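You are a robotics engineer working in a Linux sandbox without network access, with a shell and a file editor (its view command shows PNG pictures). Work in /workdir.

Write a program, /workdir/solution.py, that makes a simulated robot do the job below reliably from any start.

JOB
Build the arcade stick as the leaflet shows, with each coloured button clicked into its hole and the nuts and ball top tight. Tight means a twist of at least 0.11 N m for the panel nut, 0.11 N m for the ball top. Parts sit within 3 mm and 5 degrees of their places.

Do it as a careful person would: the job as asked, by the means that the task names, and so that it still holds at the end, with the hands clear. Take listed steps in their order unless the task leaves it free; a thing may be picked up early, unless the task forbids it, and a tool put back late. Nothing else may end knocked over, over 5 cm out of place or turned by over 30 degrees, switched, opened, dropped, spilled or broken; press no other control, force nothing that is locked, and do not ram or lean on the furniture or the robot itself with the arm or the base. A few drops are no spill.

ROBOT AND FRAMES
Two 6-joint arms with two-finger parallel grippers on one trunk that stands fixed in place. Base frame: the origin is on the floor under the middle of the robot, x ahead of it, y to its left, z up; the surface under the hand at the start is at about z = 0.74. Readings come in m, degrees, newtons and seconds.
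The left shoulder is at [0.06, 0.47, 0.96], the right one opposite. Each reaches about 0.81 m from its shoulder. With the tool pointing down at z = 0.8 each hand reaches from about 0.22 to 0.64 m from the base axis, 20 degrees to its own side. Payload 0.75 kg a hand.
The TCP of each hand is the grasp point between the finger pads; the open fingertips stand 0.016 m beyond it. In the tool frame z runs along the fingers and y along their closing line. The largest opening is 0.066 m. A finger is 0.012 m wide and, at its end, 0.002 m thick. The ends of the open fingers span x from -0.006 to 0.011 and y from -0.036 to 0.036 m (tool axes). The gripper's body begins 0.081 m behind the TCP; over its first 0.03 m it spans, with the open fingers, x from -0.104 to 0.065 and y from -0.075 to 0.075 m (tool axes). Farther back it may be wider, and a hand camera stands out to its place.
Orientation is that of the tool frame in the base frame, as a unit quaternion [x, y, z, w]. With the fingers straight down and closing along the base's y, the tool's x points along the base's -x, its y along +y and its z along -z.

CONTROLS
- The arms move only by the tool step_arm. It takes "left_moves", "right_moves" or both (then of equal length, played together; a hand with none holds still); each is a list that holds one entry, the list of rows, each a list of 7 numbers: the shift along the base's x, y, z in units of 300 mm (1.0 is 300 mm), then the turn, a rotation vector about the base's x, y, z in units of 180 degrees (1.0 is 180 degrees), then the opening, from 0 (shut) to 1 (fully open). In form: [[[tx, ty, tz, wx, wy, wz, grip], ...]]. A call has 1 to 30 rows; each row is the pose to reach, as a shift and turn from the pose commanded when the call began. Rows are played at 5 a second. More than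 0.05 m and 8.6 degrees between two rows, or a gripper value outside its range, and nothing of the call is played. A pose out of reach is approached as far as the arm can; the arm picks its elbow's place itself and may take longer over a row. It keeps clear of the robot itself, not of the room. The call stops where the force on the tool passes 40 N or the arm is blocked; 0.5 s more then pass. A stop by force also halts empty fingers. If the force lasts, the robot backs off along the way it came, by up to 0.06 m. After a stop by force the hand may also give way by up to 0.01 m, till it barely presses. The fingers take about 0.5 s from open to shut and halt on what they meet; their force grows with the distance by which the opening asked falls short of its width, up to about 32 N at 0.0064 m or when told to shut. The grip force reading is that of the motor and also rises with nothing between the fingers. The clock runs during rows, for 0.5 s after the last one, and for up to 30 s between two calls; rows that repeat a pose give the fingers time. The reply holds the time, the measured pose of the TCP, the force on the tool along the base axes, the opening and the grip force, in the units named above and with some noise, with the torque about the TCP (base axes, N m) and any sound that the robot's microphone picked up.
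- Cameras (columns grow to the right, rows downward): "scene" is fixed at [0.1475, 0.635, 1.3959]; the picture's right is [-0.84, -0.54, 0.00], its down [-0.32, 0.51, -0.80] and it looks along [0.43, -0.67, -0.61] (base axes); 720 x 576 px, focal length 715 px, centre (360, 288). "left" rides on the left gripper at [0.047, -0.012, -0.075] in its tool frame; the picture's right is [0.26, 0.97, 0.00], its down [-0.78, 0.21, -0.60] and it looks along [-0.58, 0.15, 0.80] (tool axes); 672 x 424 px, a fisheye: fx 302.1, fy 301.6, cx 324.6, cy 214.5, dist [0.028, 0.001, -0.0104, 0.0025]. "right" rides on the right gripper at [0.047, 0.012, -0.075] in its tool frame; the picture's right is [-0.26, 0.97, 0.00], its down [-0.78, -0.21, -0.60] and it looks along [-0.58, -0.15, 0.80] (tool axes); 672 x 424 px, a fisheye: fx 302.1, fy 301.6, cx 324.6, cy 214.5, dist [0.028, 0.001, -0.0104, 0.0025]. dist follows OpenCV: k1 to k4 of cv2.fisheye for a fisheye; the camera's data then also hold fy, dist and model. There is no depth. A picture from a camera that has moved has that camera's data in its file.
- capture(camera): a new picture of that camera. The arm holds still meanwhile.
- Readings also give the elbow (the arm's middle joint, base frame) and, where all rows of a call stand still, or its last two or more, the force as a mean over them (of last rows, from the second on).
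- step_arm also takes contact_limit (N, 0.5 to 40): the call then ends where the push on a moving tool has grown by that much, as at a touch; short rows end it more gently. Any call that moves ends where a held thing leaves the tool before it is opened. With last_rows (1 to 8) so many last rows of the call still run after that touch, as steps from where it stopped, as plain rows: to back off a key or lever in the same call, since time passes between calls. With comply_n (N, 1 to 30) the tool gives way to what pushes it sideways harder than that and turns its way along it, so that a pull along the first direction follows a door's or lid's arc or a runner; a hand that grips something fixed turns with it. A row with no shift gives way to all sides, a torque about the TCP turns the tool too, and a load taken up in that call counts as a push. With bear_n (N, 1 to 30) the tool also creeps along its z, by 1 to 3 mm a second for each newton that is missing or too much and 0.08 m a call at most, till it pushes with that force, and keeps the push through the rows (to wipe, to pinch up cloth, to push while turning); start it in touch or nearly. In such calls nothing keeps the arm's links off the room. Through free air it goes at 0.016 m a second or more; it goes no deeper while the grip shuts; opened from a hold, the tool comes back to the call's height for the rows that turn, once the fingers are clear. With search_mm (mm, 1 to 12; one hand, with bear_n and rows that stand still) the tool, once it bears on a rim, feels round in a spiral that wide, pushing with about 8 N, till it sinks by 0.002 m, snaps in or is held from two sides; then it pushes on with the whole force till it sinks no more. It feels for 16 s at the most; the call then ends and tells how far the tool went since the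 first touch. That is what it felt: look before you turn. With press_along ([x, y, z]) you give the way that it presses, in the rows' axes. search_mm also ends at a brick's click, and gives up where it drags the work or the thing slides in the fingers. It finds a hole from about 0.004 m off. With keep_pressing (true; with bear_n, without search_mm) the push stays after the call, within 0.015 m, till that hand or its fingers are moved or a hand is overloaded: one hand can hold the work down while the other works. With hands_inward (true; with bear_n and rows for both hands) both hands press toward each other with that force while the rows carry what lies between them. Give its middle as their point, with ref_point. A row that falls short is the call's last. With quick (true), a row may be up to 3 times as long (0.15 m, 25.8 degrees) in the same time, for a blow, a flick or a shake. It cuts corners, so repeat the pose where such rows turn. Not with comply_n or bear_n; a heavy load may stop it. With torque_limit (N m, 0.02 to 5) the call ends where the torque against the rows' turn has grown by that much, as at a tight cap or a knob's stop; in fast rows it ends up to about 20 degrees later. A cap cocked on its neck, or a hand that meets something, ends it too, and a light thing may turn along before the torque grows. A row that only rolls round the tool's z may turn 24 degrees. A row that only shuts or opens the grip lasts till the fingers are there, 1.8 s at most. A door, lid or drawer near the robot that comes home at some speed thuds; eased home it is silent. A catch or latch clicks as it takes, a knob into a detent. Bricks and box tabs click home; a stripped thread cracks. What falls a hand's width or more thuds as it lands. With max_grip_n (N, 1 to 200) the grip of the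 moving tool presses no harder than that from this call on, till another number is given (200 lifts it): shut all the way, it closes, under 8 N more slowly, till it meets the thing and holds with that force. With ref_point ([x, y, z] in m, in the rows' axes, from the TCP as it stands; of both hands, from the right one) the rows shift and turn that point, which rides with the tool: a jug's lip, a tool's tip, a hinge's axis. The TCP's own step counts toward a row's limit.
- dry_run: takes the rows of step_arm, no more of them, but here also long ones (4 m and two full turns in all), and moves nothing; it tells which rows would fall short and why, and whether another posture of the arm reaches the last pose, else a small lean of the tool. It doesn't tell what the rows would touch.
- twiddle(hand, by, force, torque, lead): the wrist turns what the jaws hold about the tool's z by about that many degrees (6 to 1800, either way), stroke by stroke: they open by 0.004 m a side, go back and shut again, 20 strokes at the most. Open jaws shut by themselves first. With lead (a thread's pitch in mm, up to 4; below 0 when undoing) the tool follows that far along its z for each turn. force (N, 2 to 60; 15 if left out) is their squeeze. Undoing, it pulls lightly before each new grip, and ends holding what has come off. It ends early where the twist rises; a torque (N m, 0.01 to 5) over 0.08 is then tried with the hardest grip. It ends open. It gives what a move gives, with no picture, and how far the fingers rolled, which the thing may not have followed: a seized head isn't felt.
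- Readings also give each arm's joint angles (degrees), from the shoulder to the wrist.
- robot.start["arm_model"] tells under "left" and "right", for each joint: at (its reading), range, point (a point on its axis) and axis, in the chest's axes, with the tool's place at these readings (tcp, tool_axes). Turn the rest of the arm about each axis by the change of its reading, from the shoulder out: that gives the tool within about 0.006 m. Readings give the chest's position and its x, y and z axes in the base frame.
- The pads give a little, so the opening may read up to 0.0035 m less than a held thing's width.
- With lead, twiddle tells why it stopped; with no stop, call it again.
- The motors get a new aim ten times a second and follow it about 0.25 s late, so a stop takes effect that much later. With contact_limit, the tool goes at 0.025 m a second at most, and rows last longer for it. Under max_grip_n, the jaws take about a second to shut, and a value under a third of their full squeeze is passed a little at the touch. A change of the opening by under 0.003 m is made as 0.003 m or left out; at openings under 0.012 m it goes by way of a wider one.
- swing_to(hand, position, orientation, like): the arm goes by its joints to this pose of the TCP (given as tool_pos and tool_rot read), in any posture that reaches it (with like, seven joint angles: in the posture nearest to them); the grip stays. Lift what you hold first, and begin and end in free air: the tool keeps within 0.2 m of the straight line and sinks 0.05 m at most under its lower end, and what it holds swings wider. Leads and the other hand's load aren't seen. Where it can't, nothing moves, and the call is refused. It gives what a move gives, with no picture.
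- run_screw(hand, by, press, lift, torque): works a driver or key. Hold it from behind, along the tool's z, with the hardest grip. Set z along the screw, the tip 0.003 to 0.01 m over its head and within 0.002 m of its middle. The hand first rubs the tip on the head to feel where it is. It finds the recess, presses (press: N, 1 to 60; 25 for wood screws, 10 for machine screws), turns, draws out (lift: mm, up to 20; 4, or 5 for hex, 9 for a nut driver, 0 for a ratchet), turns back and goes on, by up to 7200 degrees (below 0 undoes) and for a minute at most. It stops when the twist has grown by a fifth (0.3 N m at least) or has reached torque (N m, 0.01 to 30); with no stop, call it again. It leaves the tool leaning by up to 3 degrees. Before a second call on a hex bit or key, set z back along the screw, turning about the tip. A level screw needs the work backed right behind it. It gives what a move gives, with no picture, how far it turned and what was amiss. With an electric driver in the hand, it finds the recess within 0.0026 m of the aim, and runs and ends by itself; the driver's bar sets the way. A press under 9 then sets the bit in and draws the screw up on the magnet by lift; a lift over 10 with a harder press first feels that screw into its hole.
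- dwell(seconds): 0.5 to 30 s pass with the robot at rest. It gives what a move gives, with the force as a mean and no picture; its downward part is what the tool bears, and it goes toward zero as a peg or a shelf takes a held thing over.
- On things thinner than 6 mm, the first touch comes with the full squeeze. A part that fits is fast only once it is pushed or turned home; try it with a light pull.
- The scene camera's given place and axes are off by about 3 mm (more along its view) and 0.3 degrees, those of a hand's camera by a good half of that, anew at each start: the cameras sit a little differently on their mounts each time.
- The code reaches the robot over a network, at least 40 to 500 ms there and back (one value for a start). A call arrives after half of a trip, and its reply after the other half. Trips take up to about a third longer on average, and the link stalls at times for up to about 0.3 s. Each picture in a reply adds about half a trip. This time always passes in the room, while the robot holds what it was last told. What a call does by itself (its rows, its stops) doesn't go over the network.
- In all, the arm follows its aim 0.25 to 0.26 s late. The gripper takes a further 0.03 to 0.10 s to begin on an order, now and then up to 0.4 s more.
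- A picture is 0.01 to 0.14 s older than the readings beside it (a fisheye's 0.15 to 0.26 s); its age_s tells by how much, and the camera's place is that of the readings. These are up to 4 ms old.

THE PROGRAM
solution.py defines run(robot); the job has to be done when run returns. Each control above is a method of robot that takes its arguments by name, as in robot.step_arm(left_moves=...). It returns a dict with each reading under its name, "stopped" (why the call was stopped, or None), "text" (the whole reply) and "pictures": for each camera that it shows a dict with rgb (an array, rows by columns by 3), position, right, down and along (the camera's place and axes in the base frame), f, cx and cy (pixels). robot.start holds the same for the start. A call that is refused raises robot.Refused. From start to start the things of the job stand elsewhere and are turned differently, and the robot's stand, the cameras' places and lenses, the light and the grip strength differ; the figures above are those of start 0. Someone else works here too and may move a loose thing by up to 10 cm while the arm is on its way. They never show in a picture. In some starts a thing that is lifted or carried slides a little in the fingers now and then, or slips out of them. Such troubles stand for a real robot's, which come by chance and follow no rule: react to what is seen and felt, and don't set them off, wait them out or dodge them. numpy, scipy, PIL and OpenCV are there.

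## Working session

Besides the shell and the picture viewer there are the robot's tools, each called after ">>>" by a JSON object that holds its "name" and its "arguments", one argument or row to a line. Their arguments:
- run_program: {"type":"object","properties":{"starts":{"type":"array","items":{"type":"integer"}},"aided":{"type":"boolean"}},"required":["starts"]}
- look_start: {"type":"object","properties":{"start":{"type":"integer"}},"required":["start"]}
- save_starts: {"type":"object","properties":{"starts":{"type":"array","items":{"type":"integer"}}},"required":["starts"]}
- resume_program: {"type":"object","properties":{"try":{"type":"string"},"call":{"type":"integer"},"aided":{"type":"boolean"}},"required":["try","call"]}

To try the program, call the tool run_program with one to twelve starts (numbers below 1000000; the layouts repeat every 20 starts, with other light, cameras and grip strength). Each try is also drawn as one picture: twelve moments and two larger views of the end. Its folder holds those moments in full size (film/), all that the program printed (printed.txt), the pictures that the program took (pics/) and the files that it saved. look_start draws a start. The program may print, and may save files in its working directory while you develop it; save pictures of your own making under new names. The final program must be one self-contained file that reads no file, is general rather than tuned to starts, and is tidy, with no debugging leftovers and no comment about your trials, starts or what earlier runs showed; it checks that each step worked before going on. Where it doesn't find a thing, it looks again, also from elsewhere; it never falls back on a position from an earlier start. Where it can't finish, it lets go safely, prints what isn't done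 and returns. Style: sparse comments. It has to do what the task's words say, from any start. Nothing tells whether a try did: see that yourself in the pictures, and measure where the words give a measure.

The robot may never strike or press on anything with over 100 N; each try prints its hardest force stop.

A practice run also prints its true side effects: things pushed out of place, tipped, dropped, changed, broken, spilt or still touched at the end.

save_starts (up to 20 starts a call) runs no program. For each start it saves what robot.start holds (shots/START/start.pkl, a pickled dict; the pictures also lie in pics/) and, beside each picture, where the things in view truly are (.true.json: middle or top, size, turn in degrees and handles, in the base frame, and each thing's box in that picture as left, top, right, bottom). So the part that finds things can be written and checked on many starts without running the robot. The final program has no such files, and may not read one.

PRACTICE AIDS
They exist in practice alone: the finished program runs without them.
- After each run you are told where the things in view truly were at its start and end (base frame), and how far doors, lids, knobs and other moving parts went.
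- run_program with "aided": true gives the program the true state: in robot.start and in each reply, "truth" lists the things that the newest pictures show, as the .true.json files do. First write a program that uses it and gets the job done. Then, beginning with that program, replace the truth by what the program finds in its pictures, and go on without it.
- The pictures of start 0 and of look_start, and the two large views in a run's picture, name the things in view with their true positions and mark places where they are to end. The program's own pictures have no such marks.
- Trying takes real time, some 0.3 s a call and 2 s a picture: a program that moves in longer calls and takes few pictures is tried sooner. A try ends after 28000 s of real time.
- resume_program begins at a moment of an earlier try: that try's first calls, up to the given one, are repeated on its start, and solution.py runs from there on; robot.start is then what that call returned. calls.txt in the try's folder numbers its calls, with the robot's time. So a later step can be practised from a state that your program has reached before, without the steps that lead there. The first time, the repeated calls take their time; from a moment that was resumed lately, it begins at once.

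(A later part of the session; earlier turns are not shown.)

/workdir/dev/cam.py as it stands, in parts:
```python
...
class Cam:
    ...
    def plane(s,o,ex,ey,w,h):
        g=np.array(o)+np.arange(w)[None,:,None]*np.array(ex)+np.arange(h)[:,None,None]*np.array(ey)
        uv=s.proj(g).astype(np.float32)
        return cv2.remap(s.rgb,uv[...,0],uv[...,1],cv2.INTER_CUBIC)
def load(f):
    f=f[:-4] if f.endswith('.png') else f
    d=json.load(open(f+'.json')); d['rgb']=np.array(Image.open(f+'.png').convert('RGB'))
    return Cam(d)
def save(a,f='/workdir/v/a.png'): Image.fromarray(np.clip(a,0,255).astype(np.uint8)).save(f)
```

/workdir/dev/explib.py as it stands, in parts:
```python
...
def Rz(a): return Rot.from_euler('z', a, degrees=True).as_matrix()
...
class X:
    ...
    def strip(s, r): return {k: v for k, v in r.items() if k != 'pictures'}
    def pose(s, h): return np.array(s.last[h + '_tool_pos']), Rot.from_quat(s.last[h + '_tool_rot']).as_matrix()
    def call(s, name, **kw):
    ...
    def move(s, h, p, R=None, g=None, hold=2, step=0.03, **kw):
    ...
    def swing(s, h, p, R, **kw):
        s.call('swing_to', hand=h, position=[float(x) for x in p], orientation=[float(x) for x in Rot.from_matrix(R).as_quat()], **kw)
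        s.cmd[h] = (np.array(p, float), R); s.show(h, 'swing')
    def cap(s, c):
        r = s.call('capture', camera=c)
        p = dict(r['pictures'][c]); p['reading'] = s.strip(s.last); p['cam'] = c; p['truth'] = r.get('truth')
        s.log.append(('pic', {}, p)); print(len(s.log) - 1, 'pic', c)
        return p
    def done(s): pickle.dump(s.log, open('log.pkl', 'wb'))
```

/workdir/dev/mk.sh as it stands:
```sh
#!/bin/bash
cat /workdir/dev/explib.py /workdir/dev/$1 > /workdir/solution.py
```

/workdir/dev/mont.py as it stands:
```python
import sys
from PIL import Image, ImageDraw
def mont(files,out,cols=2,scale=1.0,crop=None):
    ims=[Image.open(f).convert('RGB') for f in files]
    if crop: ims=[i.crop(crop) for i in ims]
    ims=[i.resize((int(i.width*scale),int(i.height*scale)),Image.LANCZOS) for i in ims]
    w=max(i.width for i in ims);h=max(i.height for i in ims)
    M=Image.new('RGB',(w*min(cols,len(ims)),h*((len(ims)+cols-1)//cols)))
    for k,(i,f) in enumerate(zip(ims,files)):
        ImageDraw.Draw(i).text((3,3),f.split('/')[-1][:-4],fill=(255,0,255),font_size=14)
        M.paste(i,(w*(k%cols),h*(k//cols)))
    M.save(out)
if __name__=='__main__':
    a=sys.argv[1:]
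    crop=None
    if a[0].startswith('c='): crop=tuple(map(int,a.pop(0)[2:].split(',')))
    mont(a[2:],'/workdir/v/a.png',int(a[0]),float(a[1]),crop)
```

```bash
cd /workdir; head -62 runs/003_start7/printed.txt; ls runs/003_start7 runs/003_start7/pics; P=runs/003_start7/pics; python3 dev/mont.py 3 1 $(ls $P/*.png | grep -E "000_scene|0[0-9][1-9]|0[1-9]0")
```

```text
1  left t 2.4 p [0.3995 0.0802 0.9135] err [-0.5  0.2 -6.5] [0.3 1.9 0. ] F [5.56, -6.2, -0.55] w 0.0 16.1
3 pic left
4  left t 4.6 p [0.4331 0.024  0.862 ] err [-1.9  4.   2. ] [-0.3  1.1 -0.2] F [-4.93, 6.29, -0.44] w 0.0 15.4
6 pic left
7  left t 7.2 p [0.4355 0.0216 0.8023] err [0.5 1.6 7.3] [-0.8  0.7 -0. ] F [1.35, -0.93, 1.59] w 0.0 15.6
9 pic left
10  left t 9.1 p [0.4274 0.0226 0.7934] err [-1.6  2.6 -1.6] [-0.1  1.3 -0.2] F [3.67, -3.9, -0.46] w 0.0 15.8
11  left t 10.7 p [0.4206 0.0248 0.7858] err [-2.4  4.8 -9.2] [ 0.5  1.8 -0.2] F [5.67, -7.14, -2.04] w 0.0 15.9
12  left t 12.3 p [0.4143 0.0251 0.7838] err [ -2.7   5.1 -11.2] [ 0.6  2.  -0.2] F [6.28, -7.41, -2.43] w 0.0 15.9
13  left t 14.0 p [0.4079 0.0253 0.7838] err [ -3.1   5.3 -11.2] [ 0.6  2.  -0.2] F [5.99, -6.97, -2.49] w 0.0 15.2
14  left t 15.6 p [0.4023 0.0257 0.7844] err [ -2.7   5.7 -10.6] [ 0.7  1.8 -0.2] F [5.25, -6.7, -2.53] w 0.0 15.4
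15  left t 17.3 p [0.3988 0.0266 0.7855] err [-0.2  6.6 -9.5] [0.6 1.7 0.1] F [6.28, -7.4, -2.7] w 0.0 15.9
16  left t 18.9 p [0.3978 0.0283 0.787 ] err [ 4.8  8.3 -8. ] [0.4 1.3 0.4] F [6.83, -6.2, -1.78] w 0.0 15.0
17  left t 20.7 p [0.3965 0.0306 0.7893] err [ 9.5 10.6 -5.7] [0.2 1.1 0.9] F [10.07, -7.78, -2.11] w 0.0 15.3
18  left t 22.4 p [0.3957 0.0323 0.7908] err [14.7 12.3 -4.2] [-0.1  0.7  1.6] F [11.35, -8.29, -1.22] w 0.0 16.0
19  left t 24.0 p [0.3945 0.034  0.7932] err [19.5 14.  -1.8] [-0.5  0.4  1.9] F [13.21, -8.82, -1.45] w 0.0 15.5
20  left t 25.7 p [0.3932 0.0359 0.7951] err [24.2 15.9  0.1] [-0.4  0.3  2.4] F [14.21, -8.65, -1.35] w 0.0 15.2
21  left t 27.3 p [0.3923 0.0371 0.7967] err [29.3 17.1  1.7] [-0.8 -0.2  2.8] F [15.86, -8.59, -0.47] w 0.0 15.6
22  left t 29.0 p [0.3909 0.0383 0.7978] err [33.9 18.3  2.8] [-1.  -0.4  3.3] F [18.18, -10.7, -1.84] w 0.0 15.5
24 pic left
26 pic scene
27  left t 32.0 p [0.4319 0.0236 0.8019] err [-3.1  3.6  1.9] [-0.2  1.1 -0.2] F [-5.2, 6.48, 0.81] w 0.0 15.7
28  left t 33.7 p [0.4183 0.0501 0.8587] err [ -1.7   0.1 -11.3] [ 0.2  1.7 -0.2] F [5.36, -6.32, -1.33] w 0.0658 0.1
29  left t 34.5 p [0.4185 0.0512 0.8589] err [ -3.5   1.2 -11.1] [ 0.3  1.9 -0.3] F [2.2, -2.0, -1.7] w 0.0658 0.2
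30  left t 35.4 p [0.4197 0.053  0.859 ] err [ -4.3   3.  -11. ] [ 0.5  2.  -0.3] F [-1.3, 1.2, -1.5] w 0.0658 0.0
31  left t 36.2 p [0.422  0.0527 0.8626] err [-4.   2.7 -7.4] [ 0.3  1.9 -0.3] F [-2.6, 2.2, -0.6] w 0.0658 0.2
32  left t 37.1 p [0.4236 0.0528 0.8639] err [-4.4  2.8 -6.1] [ 0.1  1.8 -0.3] F [-3.1, 3.3, -1.3] w 0.0658 0.0
33  left t 37.9 p [0.4269 0.0521 0.8683] err [-3.1  2.1 -1.7] [-0.2  1.4 -0.2] F [-4.3, 4.8, -0.3] w 0.0658 0.0
34  left t 38.8 p [0.4286 0.052  0.8703] err [-3.4  2.   0.3] [-0.3  1.2 -0.2] F [-3.7, 5.6, -1.0] w 0.0658 0.0
35  left t 39.6 p [0.4307 0.0518 0.872 ] err [-3.3  1.8  2. ] [-0.4  1.2 -0.2] F [-5.8, 6.9, 0.3] w 0.0658 0.2
36  left t 40.5 p [0.4331 0.0514 0.8726] err [-2.9  1.4  2.6] [-0.4  1.2 -0.2] F [-6.0, 5.9, -1.0] w 0.0658 0.2
37  left t 41.4 p [0.4335 0.0517 0.8726] err [-0.5  1.7  2.6] [-0.4  1.2 -0.2] F [0.1, 0.5, 1.5] w 0.0658 0.2
38  left t 42.2 p [0.4336 0.0516 0.8722] err [1.6 1.6 2.2] [-0.6  1.1 -0.3] F [2.8, -3.3, 1.4] w 0.0658 0.1
39  left t 43.1 p [0.4302 0.0518 0.8688] err [ 0.2  1.8 -1.2] [-0.3  1.4 -0.3] F [4.8, -4.6, 0.6] w 0.0658 0.1
40  left t 43.9 p [0.4274 0.0519 0.8661] err [-0.6  1.9 -3.9] [-0.1  1.6 -0.3] F [4.4, -5.5, -0.3] w 0.0658 0.1
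41  left t 44.8 p [0.4257 0.0521 0.864 ] err [-0.3  2.1 -6. ] [ 0.1  1.7 -0.1] F [5.0, -6.0, -0.4] w 0.0658 0.0
42  left t 45.7 p [0.4236 0.0533 0.861 ] err [-0.4  3.3 -9. ] [ 0.2  2.  -0.1] F [6.3, -6.6, -0.7] w 0.0658 0.0
43  left t 46.5 p [0.4205 0.0531 0.8598] err [ -1.5   3.1 -10.2] [ 0.4  2.1 -0.3] F [5.9, -8.1, -1.8] w 0.0658 0.1
44  left t 47.4 p [0.4191 0.0531 0.8598] err [ -0.9   3.1 -10.2] [ 0.4  2.1 -0.1] F [6.0, -6.1, -0.7] w 0.0658 0.2
45  left t 48.3 p [0.4181 0.0541 0.86  ] err [ -1.9   2.1 -10. ] [ 0.3  2.  -0.2] F [7.2, -7.6, -1.4] w 0.0658 0.1
46  left t 49.1 p [0.4174 0.0548 0.861 ] err [-2.6  0.8 -9. ] [ 0.2  2.  -0.3] F [6.2, -7.7, -0.9] w 0.0658 0.1
47  left t 49.9 p [0.4173 0.0567 0.861 ] err [-2.7  0.7 -9. ] [ 0.2  2.  -0.3] F [6.1, -7.2, -1.2] w 0.0658 0.1
48  left t 50.8 p [0.4172 0.0589 0.8601] err [-2.8  0.9 -9.9] [ 0.4  2.  -0.4] F [6.8, -7.1, -1.6] w 0.0658 0.1
49  left t 51.6 p [0.4177 0.0616 0.8604] err [-2.3  1.6 -9.6] [ 0.4  2.1 -0.3] F [6.8, -7.1, -2.7] w 0.0658 0.0
50  left t 52.5 p [0.4173 0.0628 0.8607] err [-2.7  0.8 -9.3] [ 0.4  2.1 -0.3] F [6.0, -6.5, -0.2] w 0.0658 0.0
51  left t 53.3 p [0.4178 0.0652 0.8611] err [-2.2  1.2 -8.9] [ 0.3  2.  -0.3] F [6.6, -6.2, -0.8] w 0.0658 0.0
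52  left t 54.2 p [0.4173 0.0665 0.8612] err [-2.7  0.5 -8.8] [ 0.3  2.  -0.3] F [5.1, -6.2, -0.8] w 0.0658 0.1
53  left t 55.0 p [0.4171 0.0667 0.8613] err [-2.9  2.7 -8.7] [ 0.3  2.  -0.3] F [3.6, -4.4, -1.5] w 0.0658 0.0
54  left t 55.9 p [0.4171 0.0667 0.8615] err [-2.9  4.7 -8.5] [ 0.3  2.  -0.3] F [0.7, -0.3, -1.8] w 0.0658 0.0
55  left t 56.7 p [0.4172 0.0656 0.863 ] err [-2.8  5.6 -7. ] [ 0.3  1.9 -0.1] F [-2.3, 1.9, -2.0] w 0.0658 0.0
56  left t 57.6 p [0.4174 0.0627 0.8667] err [-2.6  4.7 -3.3] [-0.1  1.7 -0.2] F [-3.5, 3.2, -1.0] w 0.0658 0.0
57  left t 58.4 p [0.4181 0.0605 0.8696] err [-1.9  4.5 -0.4] [-0.3  1.5 -0.2] F [-4.2, 5.3, -0.3] w 0.0658 0.0
58  left t 59.3 p [0.4192 0.058  0.872 ] err [-0.8  4.   2. ] [-0.5  1.2 -0.2] F [-4.4, 6.1, 0.4] w 0.0658 0.0
59  left t 60.1 p [0.419  0.0557 0.8723] err [-1.   3.7  2.3] [-0.6  1.3 -0.2] F [-5.0, 5.8, -0.2] w 0.0658 0.1
60  left t 61.0 p [0.4186 0.0536 0.8719] err [-1.4  3.6  1.9] [-0.6  1.3 -0.2] F [-4.4, 5.0, 0.5] w 0.0658 0.1
61  left t 61.8 p [0.4185 0.0529 0.8735] err [-1.5  2.9  1.5] [-0.5  1.3 -0.2] F [-5.7, 6.9, 0.3] w 0.0658 0.0
62  left t 62.6 p [0.4184 0.0529 0.8736] err [-1.6  2.9 -0.4] [-0.5  1.3 -0.2] F [-2.6, 3.4, 0.2] w 0.0658 0.0
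63  left t 63.5 p [0.4181 0.053  0.8747] err [-1.9  3.  -1.3] [-0.4  1.5 -0.2] F [-4.6, 4.3, -0.8] w 0.0658 0.1
64  left t 64.3 p [0.4176 0.0534 0.8747] err [-2.4  3.4 -3.3] [-0.2  1.6 -0.3] F [-3.6, 3.7, 0.0] w 0.0658 0.2
65  left t 65.2 p [0.4178 0.0532 0.8761] err [-2.2  3.2 -3.9] [-0.2  1.7 -0.3] F [-3.5, 3.9, -1.2] w 0.0658 0.0
66  left t 66.0 p [0.4181 0.0531 0.8771] err [-1.9  3.1 -4.9] [-0.2  1.7 -0.3] F [-2.8, 4.3, -1.5] w 0.0658 0.0
67  left t 66.9 p [0.4178 0.0534 0.8772] err [-2.2  3.4 -6.8] [ 0.   1.9 -0.3] F [-1.9, 1.7, -0.8] w 0.0658 0.1
runs/003_start7:
calls.txt
film
film.png
log.pkl
pics
printed.txt
solution.py

runs/003_start7/pics:
000_left.json
000_left.png
000_right.json
000_right.png
000_scene.json
000_scene.png
002_left.json
002_left.png
004_left.json
004_left.png
007_left.json
007_left.png
024_left.json
024_left.png
026_scene.json
026_scene.png
```

View /workdir/v/a.png

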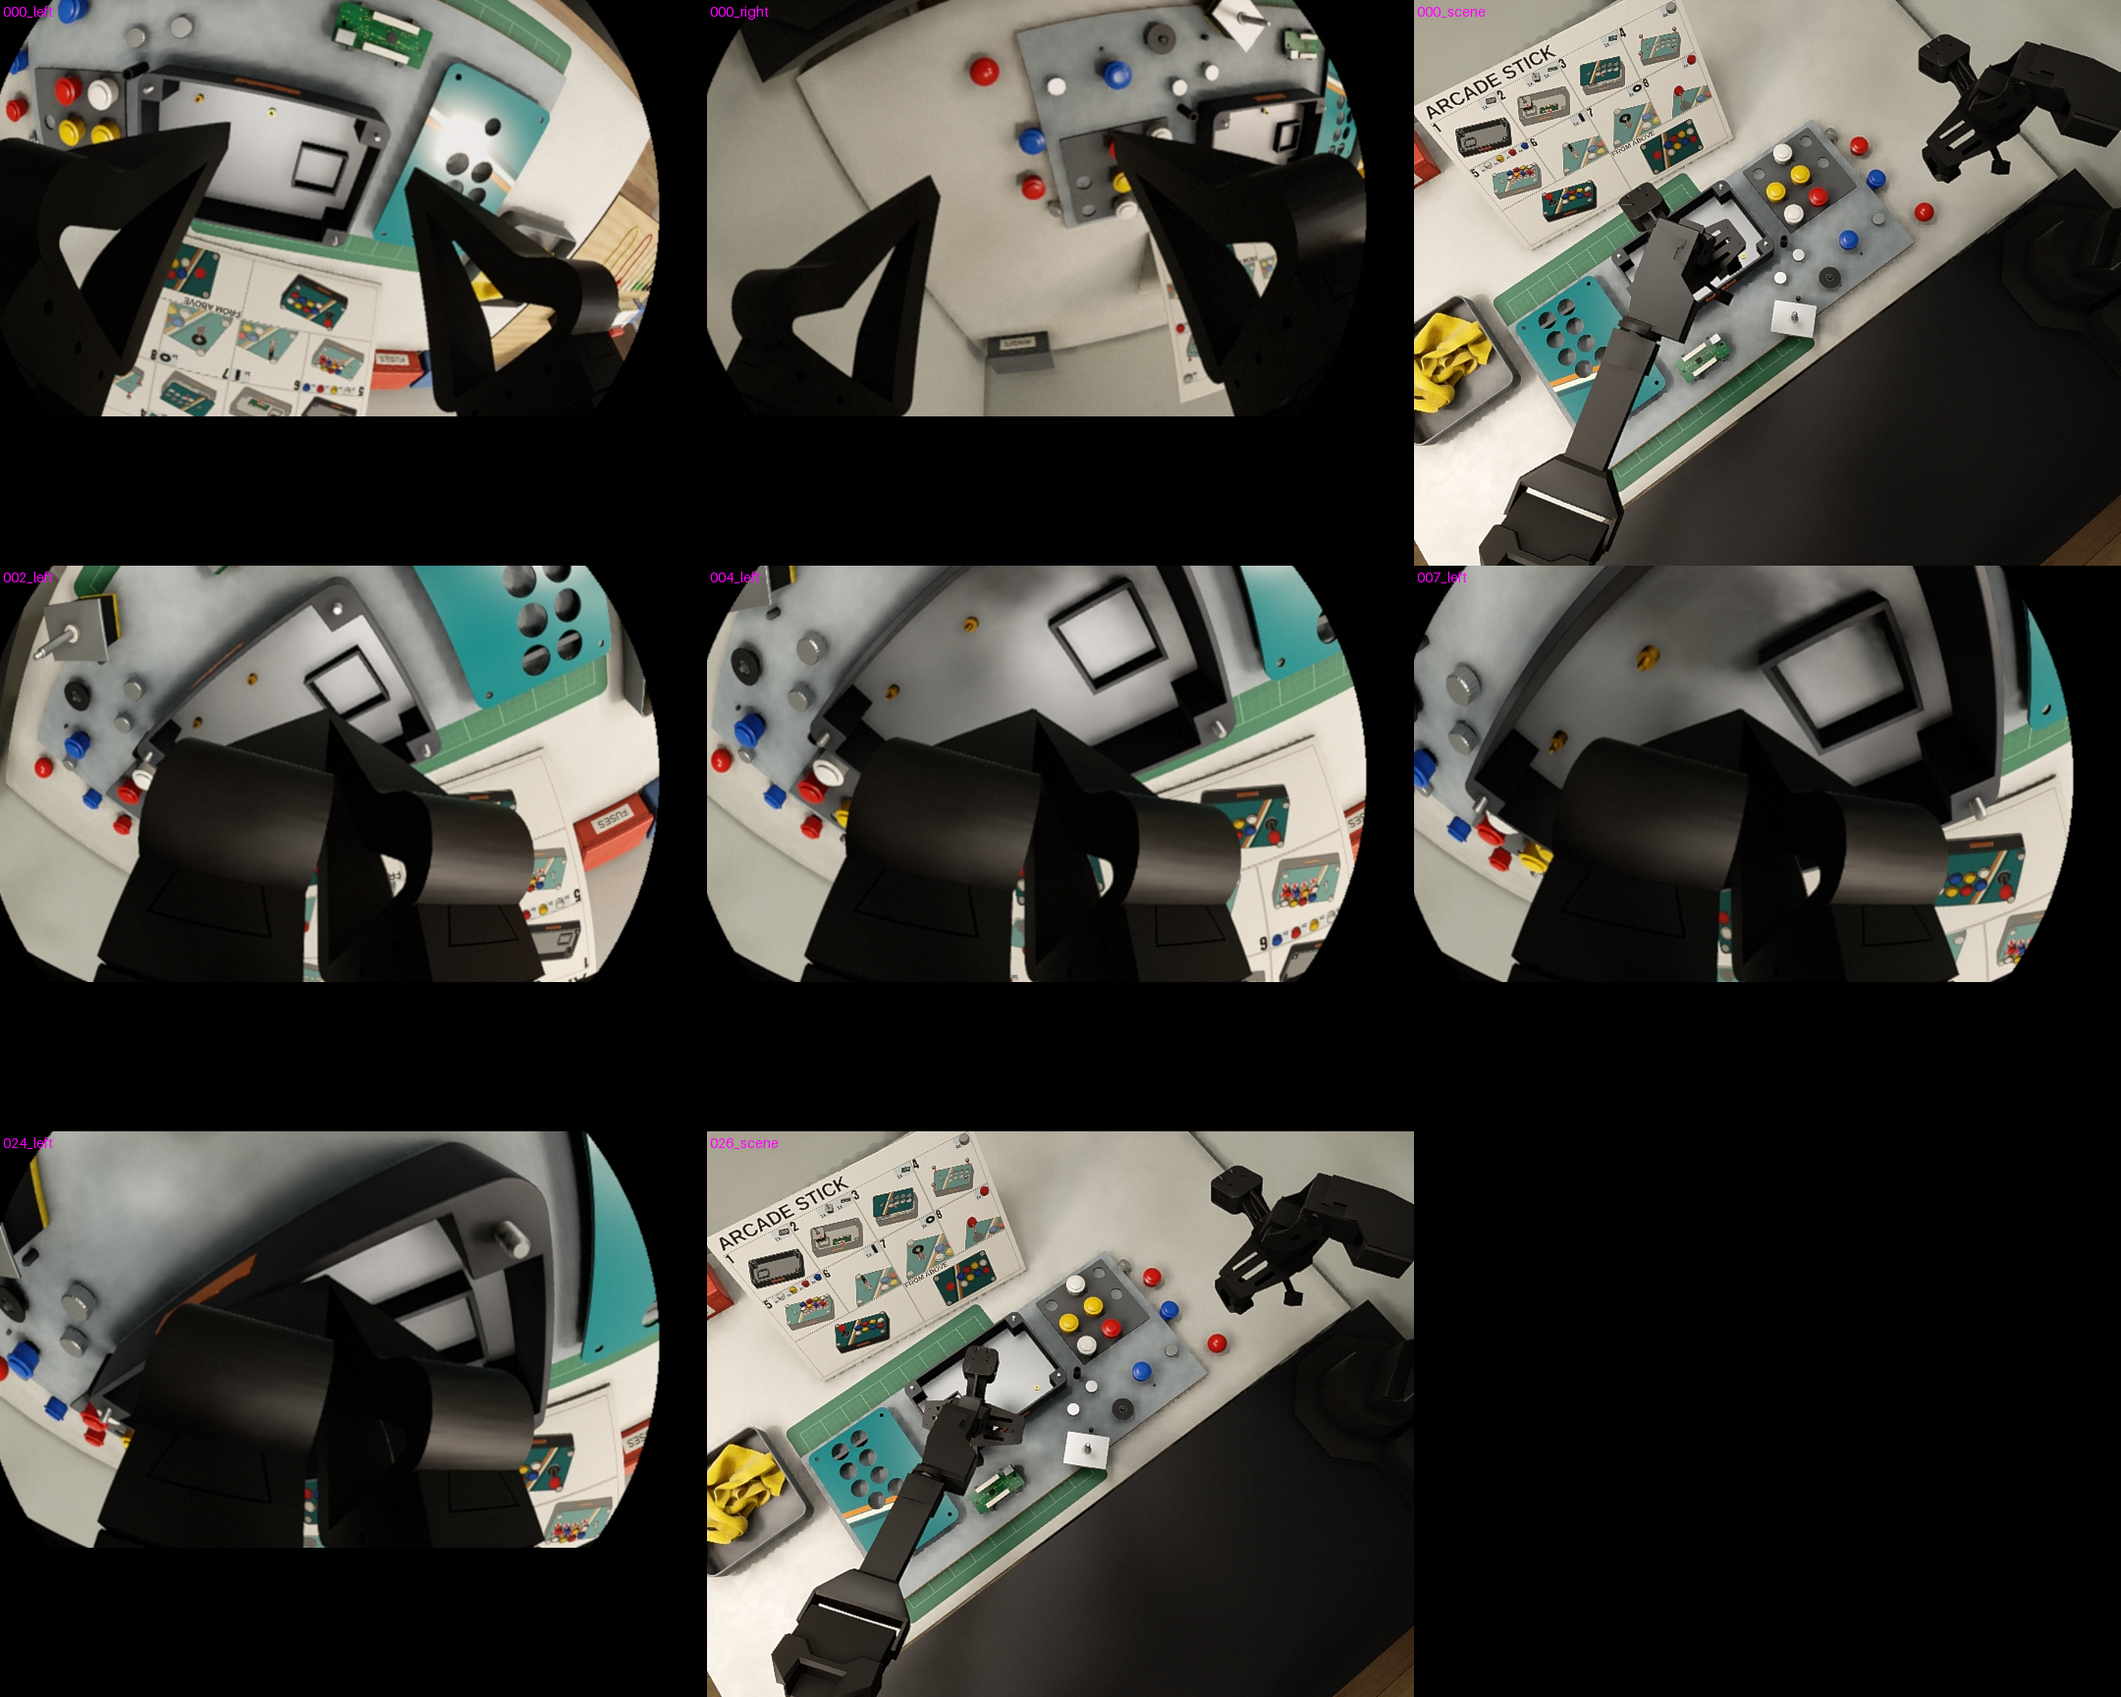

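View /workdir/runs/003_start7/film.png

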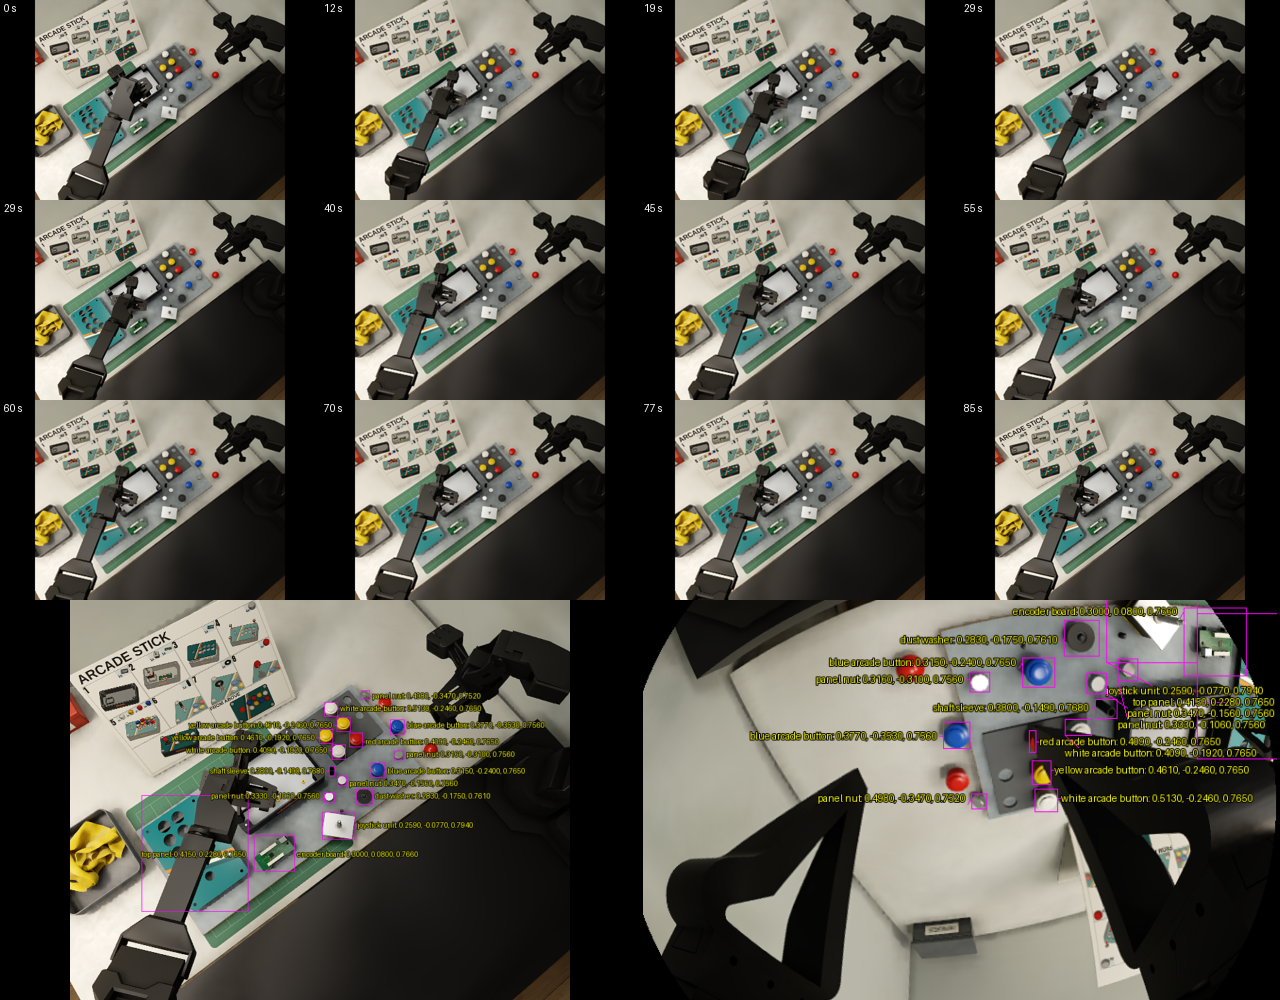

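```bash
cd /workdir; cat > dev/e2.py <<'E'

def run(robot):
    x = X(robot)
    try:
        h = 'left'
        c = robot.start['pictures']['scene']
        p = c['position'] + 0.40 * c['along'] + 0.09 * c['down']
        z = c['down']
        for roll, g in ((0, 1), (0, 0), (90, 0), (90, 0.45), (90, 1), (-90, 1), (180, 0.45)):
            y = c['along']; R = np.array([np.cross(y, z), y, z]).T @ Rz(roll)
            try:
                x.swing(h, p, R)
                x.move(h, p, R, g=g, hold=5)
                x.cap('scene'); x.cap('left')
            except robot.Refused as e: print('refused', roll, e)
    finally:
        x.done()
E
dev/mk.sh e2.py
```

```text
(no output)
```

>>> {"name": "run_program", "arguments": {
  "starts": [0],
  "aided": true
}}

```text
start 0: the program ran to its end; ended at 33 s after 28 calls; force stops 0; side effects: none; picture: runs/004_start0/film.png
truly, at the start (base frame, m): encoder board middle [0.45, 0.08, 0.766], turned -90.0 degrees; joystick unit middle [0.371, -0.024, 0.789], turned 121.0 degrees; top panel middle [0.565, 0.228, 0.765], turned 0.0 degrees; shaft sleeve middle [0.662, -0.243, 0.768], turned -132.0 degrees; dust washer middle [0.433, -0.175, 0.761], turned -90.0 degrees; panel nut middle [0.444, -0.274, 0.756], turned 51.0 degrees; panel nut middle [0.499, -0.39, 0.746], turned -75.0 degrees; panel nut middle [0.505, -0.195, 0.756], turned 139.0 degrees; panel nut middle [0.494, -0.296, 0.756], turned 81.0 degrees; blue arcade button middle [0.663, -0.3, 0.765], turned -90.0 degrees; red arcade button middle [0.559, -0.246, 0.765], turned -90.0 degrees; yellow arcade button middle [0.427, -0.321, 0.765], turned 91.0 degrees; white arcade button middle [0.559, -0.192, 0.765], turned -56.0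 degrees; white arcade button middle [0.452, -0.394, 0.755], turned -95.0 degrees; yellow arcade button middle [0.611, -0.192, 0.765], turned -90.0 degrees; blue arcade button middle [0.672, -0.377, 0.755], turned -144.0 degrees
truly, at the end (base frame, m): encoder board middle [0.45, 0.08, 0.766], turned -90.0 degrees; joystick unit middle [0.371, -0.024, 0.789], turned 121.0 degrees; top panel middle [0.565, 0.228, 0.765], turned 0.0 degrees; shaft sleeve middle [0.662, -0.243, 0.768], turned -132.0 degrees; dust washer middle [0.433, -0.175, 0.761], turned -90.0 degrees; panel nut middle [0.444, -0.274, 0.756], turned 51.0 degrees; panel nut middle [0.499, -0.39, 0.746], turned -75.0 degrees; panel nut middle [0.505, -0.195, 0.756], turned 139.0 degrees; panel nut middle [0.494, -0.296, 0.756], turned 81.0 degrees; blue arcade button middle [0.663, -0.3, 0.765], turned -90.0 degrees; red arcade button middle [0.559, -0.246, 0.765], turned -90.0 degrees; yellow arcade button middle [0.427, -0.321, 0.765], turned 91.0 degrees; white arcade button middle [0.559, -0.192, 0.765], turned -56.0 degrees; white arcade button middle [0.452, -0.394, 0.755], turned -95.0 degrees; yellow arcade button middle [0.611, -0.192, 0.765], turned -90.0 degrees; blue arcade button middle [0.672, -0.377, 0.755], turned -144.0 degrees
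1 swing left t 3.2 p [0.2909 0.4094 1.0767] err [ 2.3 -3.1 -5.1] [0.3 0.6 0. ] F [4.0, -2.5, 0.8] w 0.0661 0.1
2  left t 5.0 p [0.2906 0.4097 1.0766] err [ 2.  -2.8 -5.2] [0.3 0.6 0. ] F [3.97, -2.5, 0.7] w 0.0661 0.1
4 pic scene
6 pic left
7 swing left t 6.4 p [0.2905 0.4098 1.0766] err [ 1.9 -2.7 -5.2] [0.3 0.6 0. ] F [2.8, -2.2, 1.6] w 0.0661 0.1
8  left t 8.6 p [0.2903 0.4111 1.0771] err [ 1.7 -1.4 -4.7] [ 0.4  0.8 -0. ] F [2.06, -1.11, -0.06] w 0.0 25.4
10 pic scene
12 pic left
13 swing left t 13.4 p [0.29   0.4114 1.0772] err [ 1.4 -1.1 -4.6] [ 0.3  1.1 -0.2] F [1.8, -1.5, 0.7] w 0.0 24.7
14  left t 15.3 p [0.29   0.4114 1.0773] err [ 1.4 -1.1 -4.5] [ 0.3  1.1 -0.2] F [1.83, -1.22, 0.22] w 0.0 24.7
16 pic scene
18 pic left
19 swing left t 16.6 p [0.2899 0.4115 1.0773] err [ 1.3 -1.  -4.5] [ 0.3  1.1 -0.2] F [0.9, -1.2, -0.1] w 0.0 25.2
20  left t 18.7 p [0.2899 0.4115 1.0773] err [ 1.3 -1.  -4.5] [ 0.3  1.1 -0.2] F [1.7, -1.17, 0.48] w 0.03 0.1
22 pic scene
24 pic left
25 swing left t 20.0 p [0.2899 0.4115 1.0773] err [ 1.3 -1.  -4.5] [ 0.3  1.1 -0.2] F [2.0, -1.2, 1.0] w 0.03 0.1
26  left t 22.1 p [0.2898 0.4116 1.0773] err [ 1.2 -0.9 -4.5] [ 0.3  1.1 -0.2] F [0.93, -0.55, -0.09] w 0.0661 0.1
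28 pic scene
30 pic left
31 swing left t 25.7 p [0.2898 0.4119 1.0774] err [ 1.2 -0.6 -4.4] [0.5 0.8 0.2] F [2.5, -1.2, 0.6] w 0.0661 0.1
32  left t 27.6 p [0.2897 0.4119 1.0775] err [ 1.1 -0.6 -4.3] [0.4 0.8 0. ] F [0.45, -0.21, -0.31] w 0.0661 0.1
34 pic scene
36 pic left
37 swing left t 30.1 p [0.2895 0.4121 1.0774] err [ 0.9 -0.4 -4.4] [ 0.3  0.9 -0.2] F [2.2, -1.5, 0.3] w 0.0661 0.0
38  left t 32.1 p [0.2893 0.4122 1.0772] err [ 0.7 -0.3 -4.6] [ 0.1  1.1 -0.2] F [1.13, -0.67, 0.35] w 0.03 0.1
40 pic scene
42 pic left
```

```bash
cd /workdir/dev; cat >> cam.py <<'E'
import pickle
from scipy.spatial.transform import Rotation as Rot
def pics(run):
    import glob
    d=glob.glob(f'/workdir/runs/{run:03d}_*')[0]
    L=pickle.load(open(d+'/log.pkl','rb'))
    return {i:e[2] for i,e in enumerate(L) if e[0]=='pic'}
def tool(rd,h): return np.array(rd[h+'_tool_pos']),Rot.from_quat(rd[h+'_tool_rot']).as_matrix()
def grid(im,x0,y0,s,step=0.01,lab=2):
    im=im.copy(); h,w=im.shape[:2]; ov=im.copy()
    sx,sy=s if np.ndim(s) else (s,s)
    for k in range(-200,200):
        v=k*step; u=(v-x0)/sx
        if 0<=u<w:
            cv2.line(ov,(int(round(u)),0),(int(round(u)),h),(0,255,255) if k else (255,0,0),1)
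            if k%lab==0: cv2.putText(im,f'{v*1000:.0f}',(int(u)+2,12),0,0.4,(255,0,255)); cv2.putText(ov,f'{v*1000:.0f}',(int(u)+2,12),0,0.4,(255,0,255))
        u=(v-y0)/sy
        if 0<=u<h:
            cv2.line(ov,(0,int(round(u))),(w,int(round(u))),(0,255,255) if k else (255,0,0),1)
            if k%lab==0: cv2.putText(im,f'{v*1000:.0f}',(2,int(u)-2),0,0.4,(255,0,255)); cv2.putText(ov,f'{v*1000:.0f}',(2,int(u)-2),0,0.4,(255,0,255))
    return cv2.addWeighted(im,0.75,ov,0.25,0)
def gam(im,g=0.55): return (255*(im/255.)**g).astype(np.uint8)
E
cat > t1.py <<'E'
from cam import *
P=pics(4); ims=[]
for i,ax in ((10,0),(40,0),(16,1),(22,1),(28,1),(34,1)):
    c=Cam(P[i]); p,R=tool(P[i]['reading'],'left'); s=0.0004
    ex=R[:,ax]; 
    im=c.plane(p-0.14*ex-0.22*R[:,2],ex*s,R[:,2]*s,650,640)
    ims.append(grid(gam(im),-0.14,-0.22,s))
save(np.vstack([np.hstack(ims[:3]),np.hstack(ims[3:])]))
E
python3 t1.py
```

```text
(no output)
```

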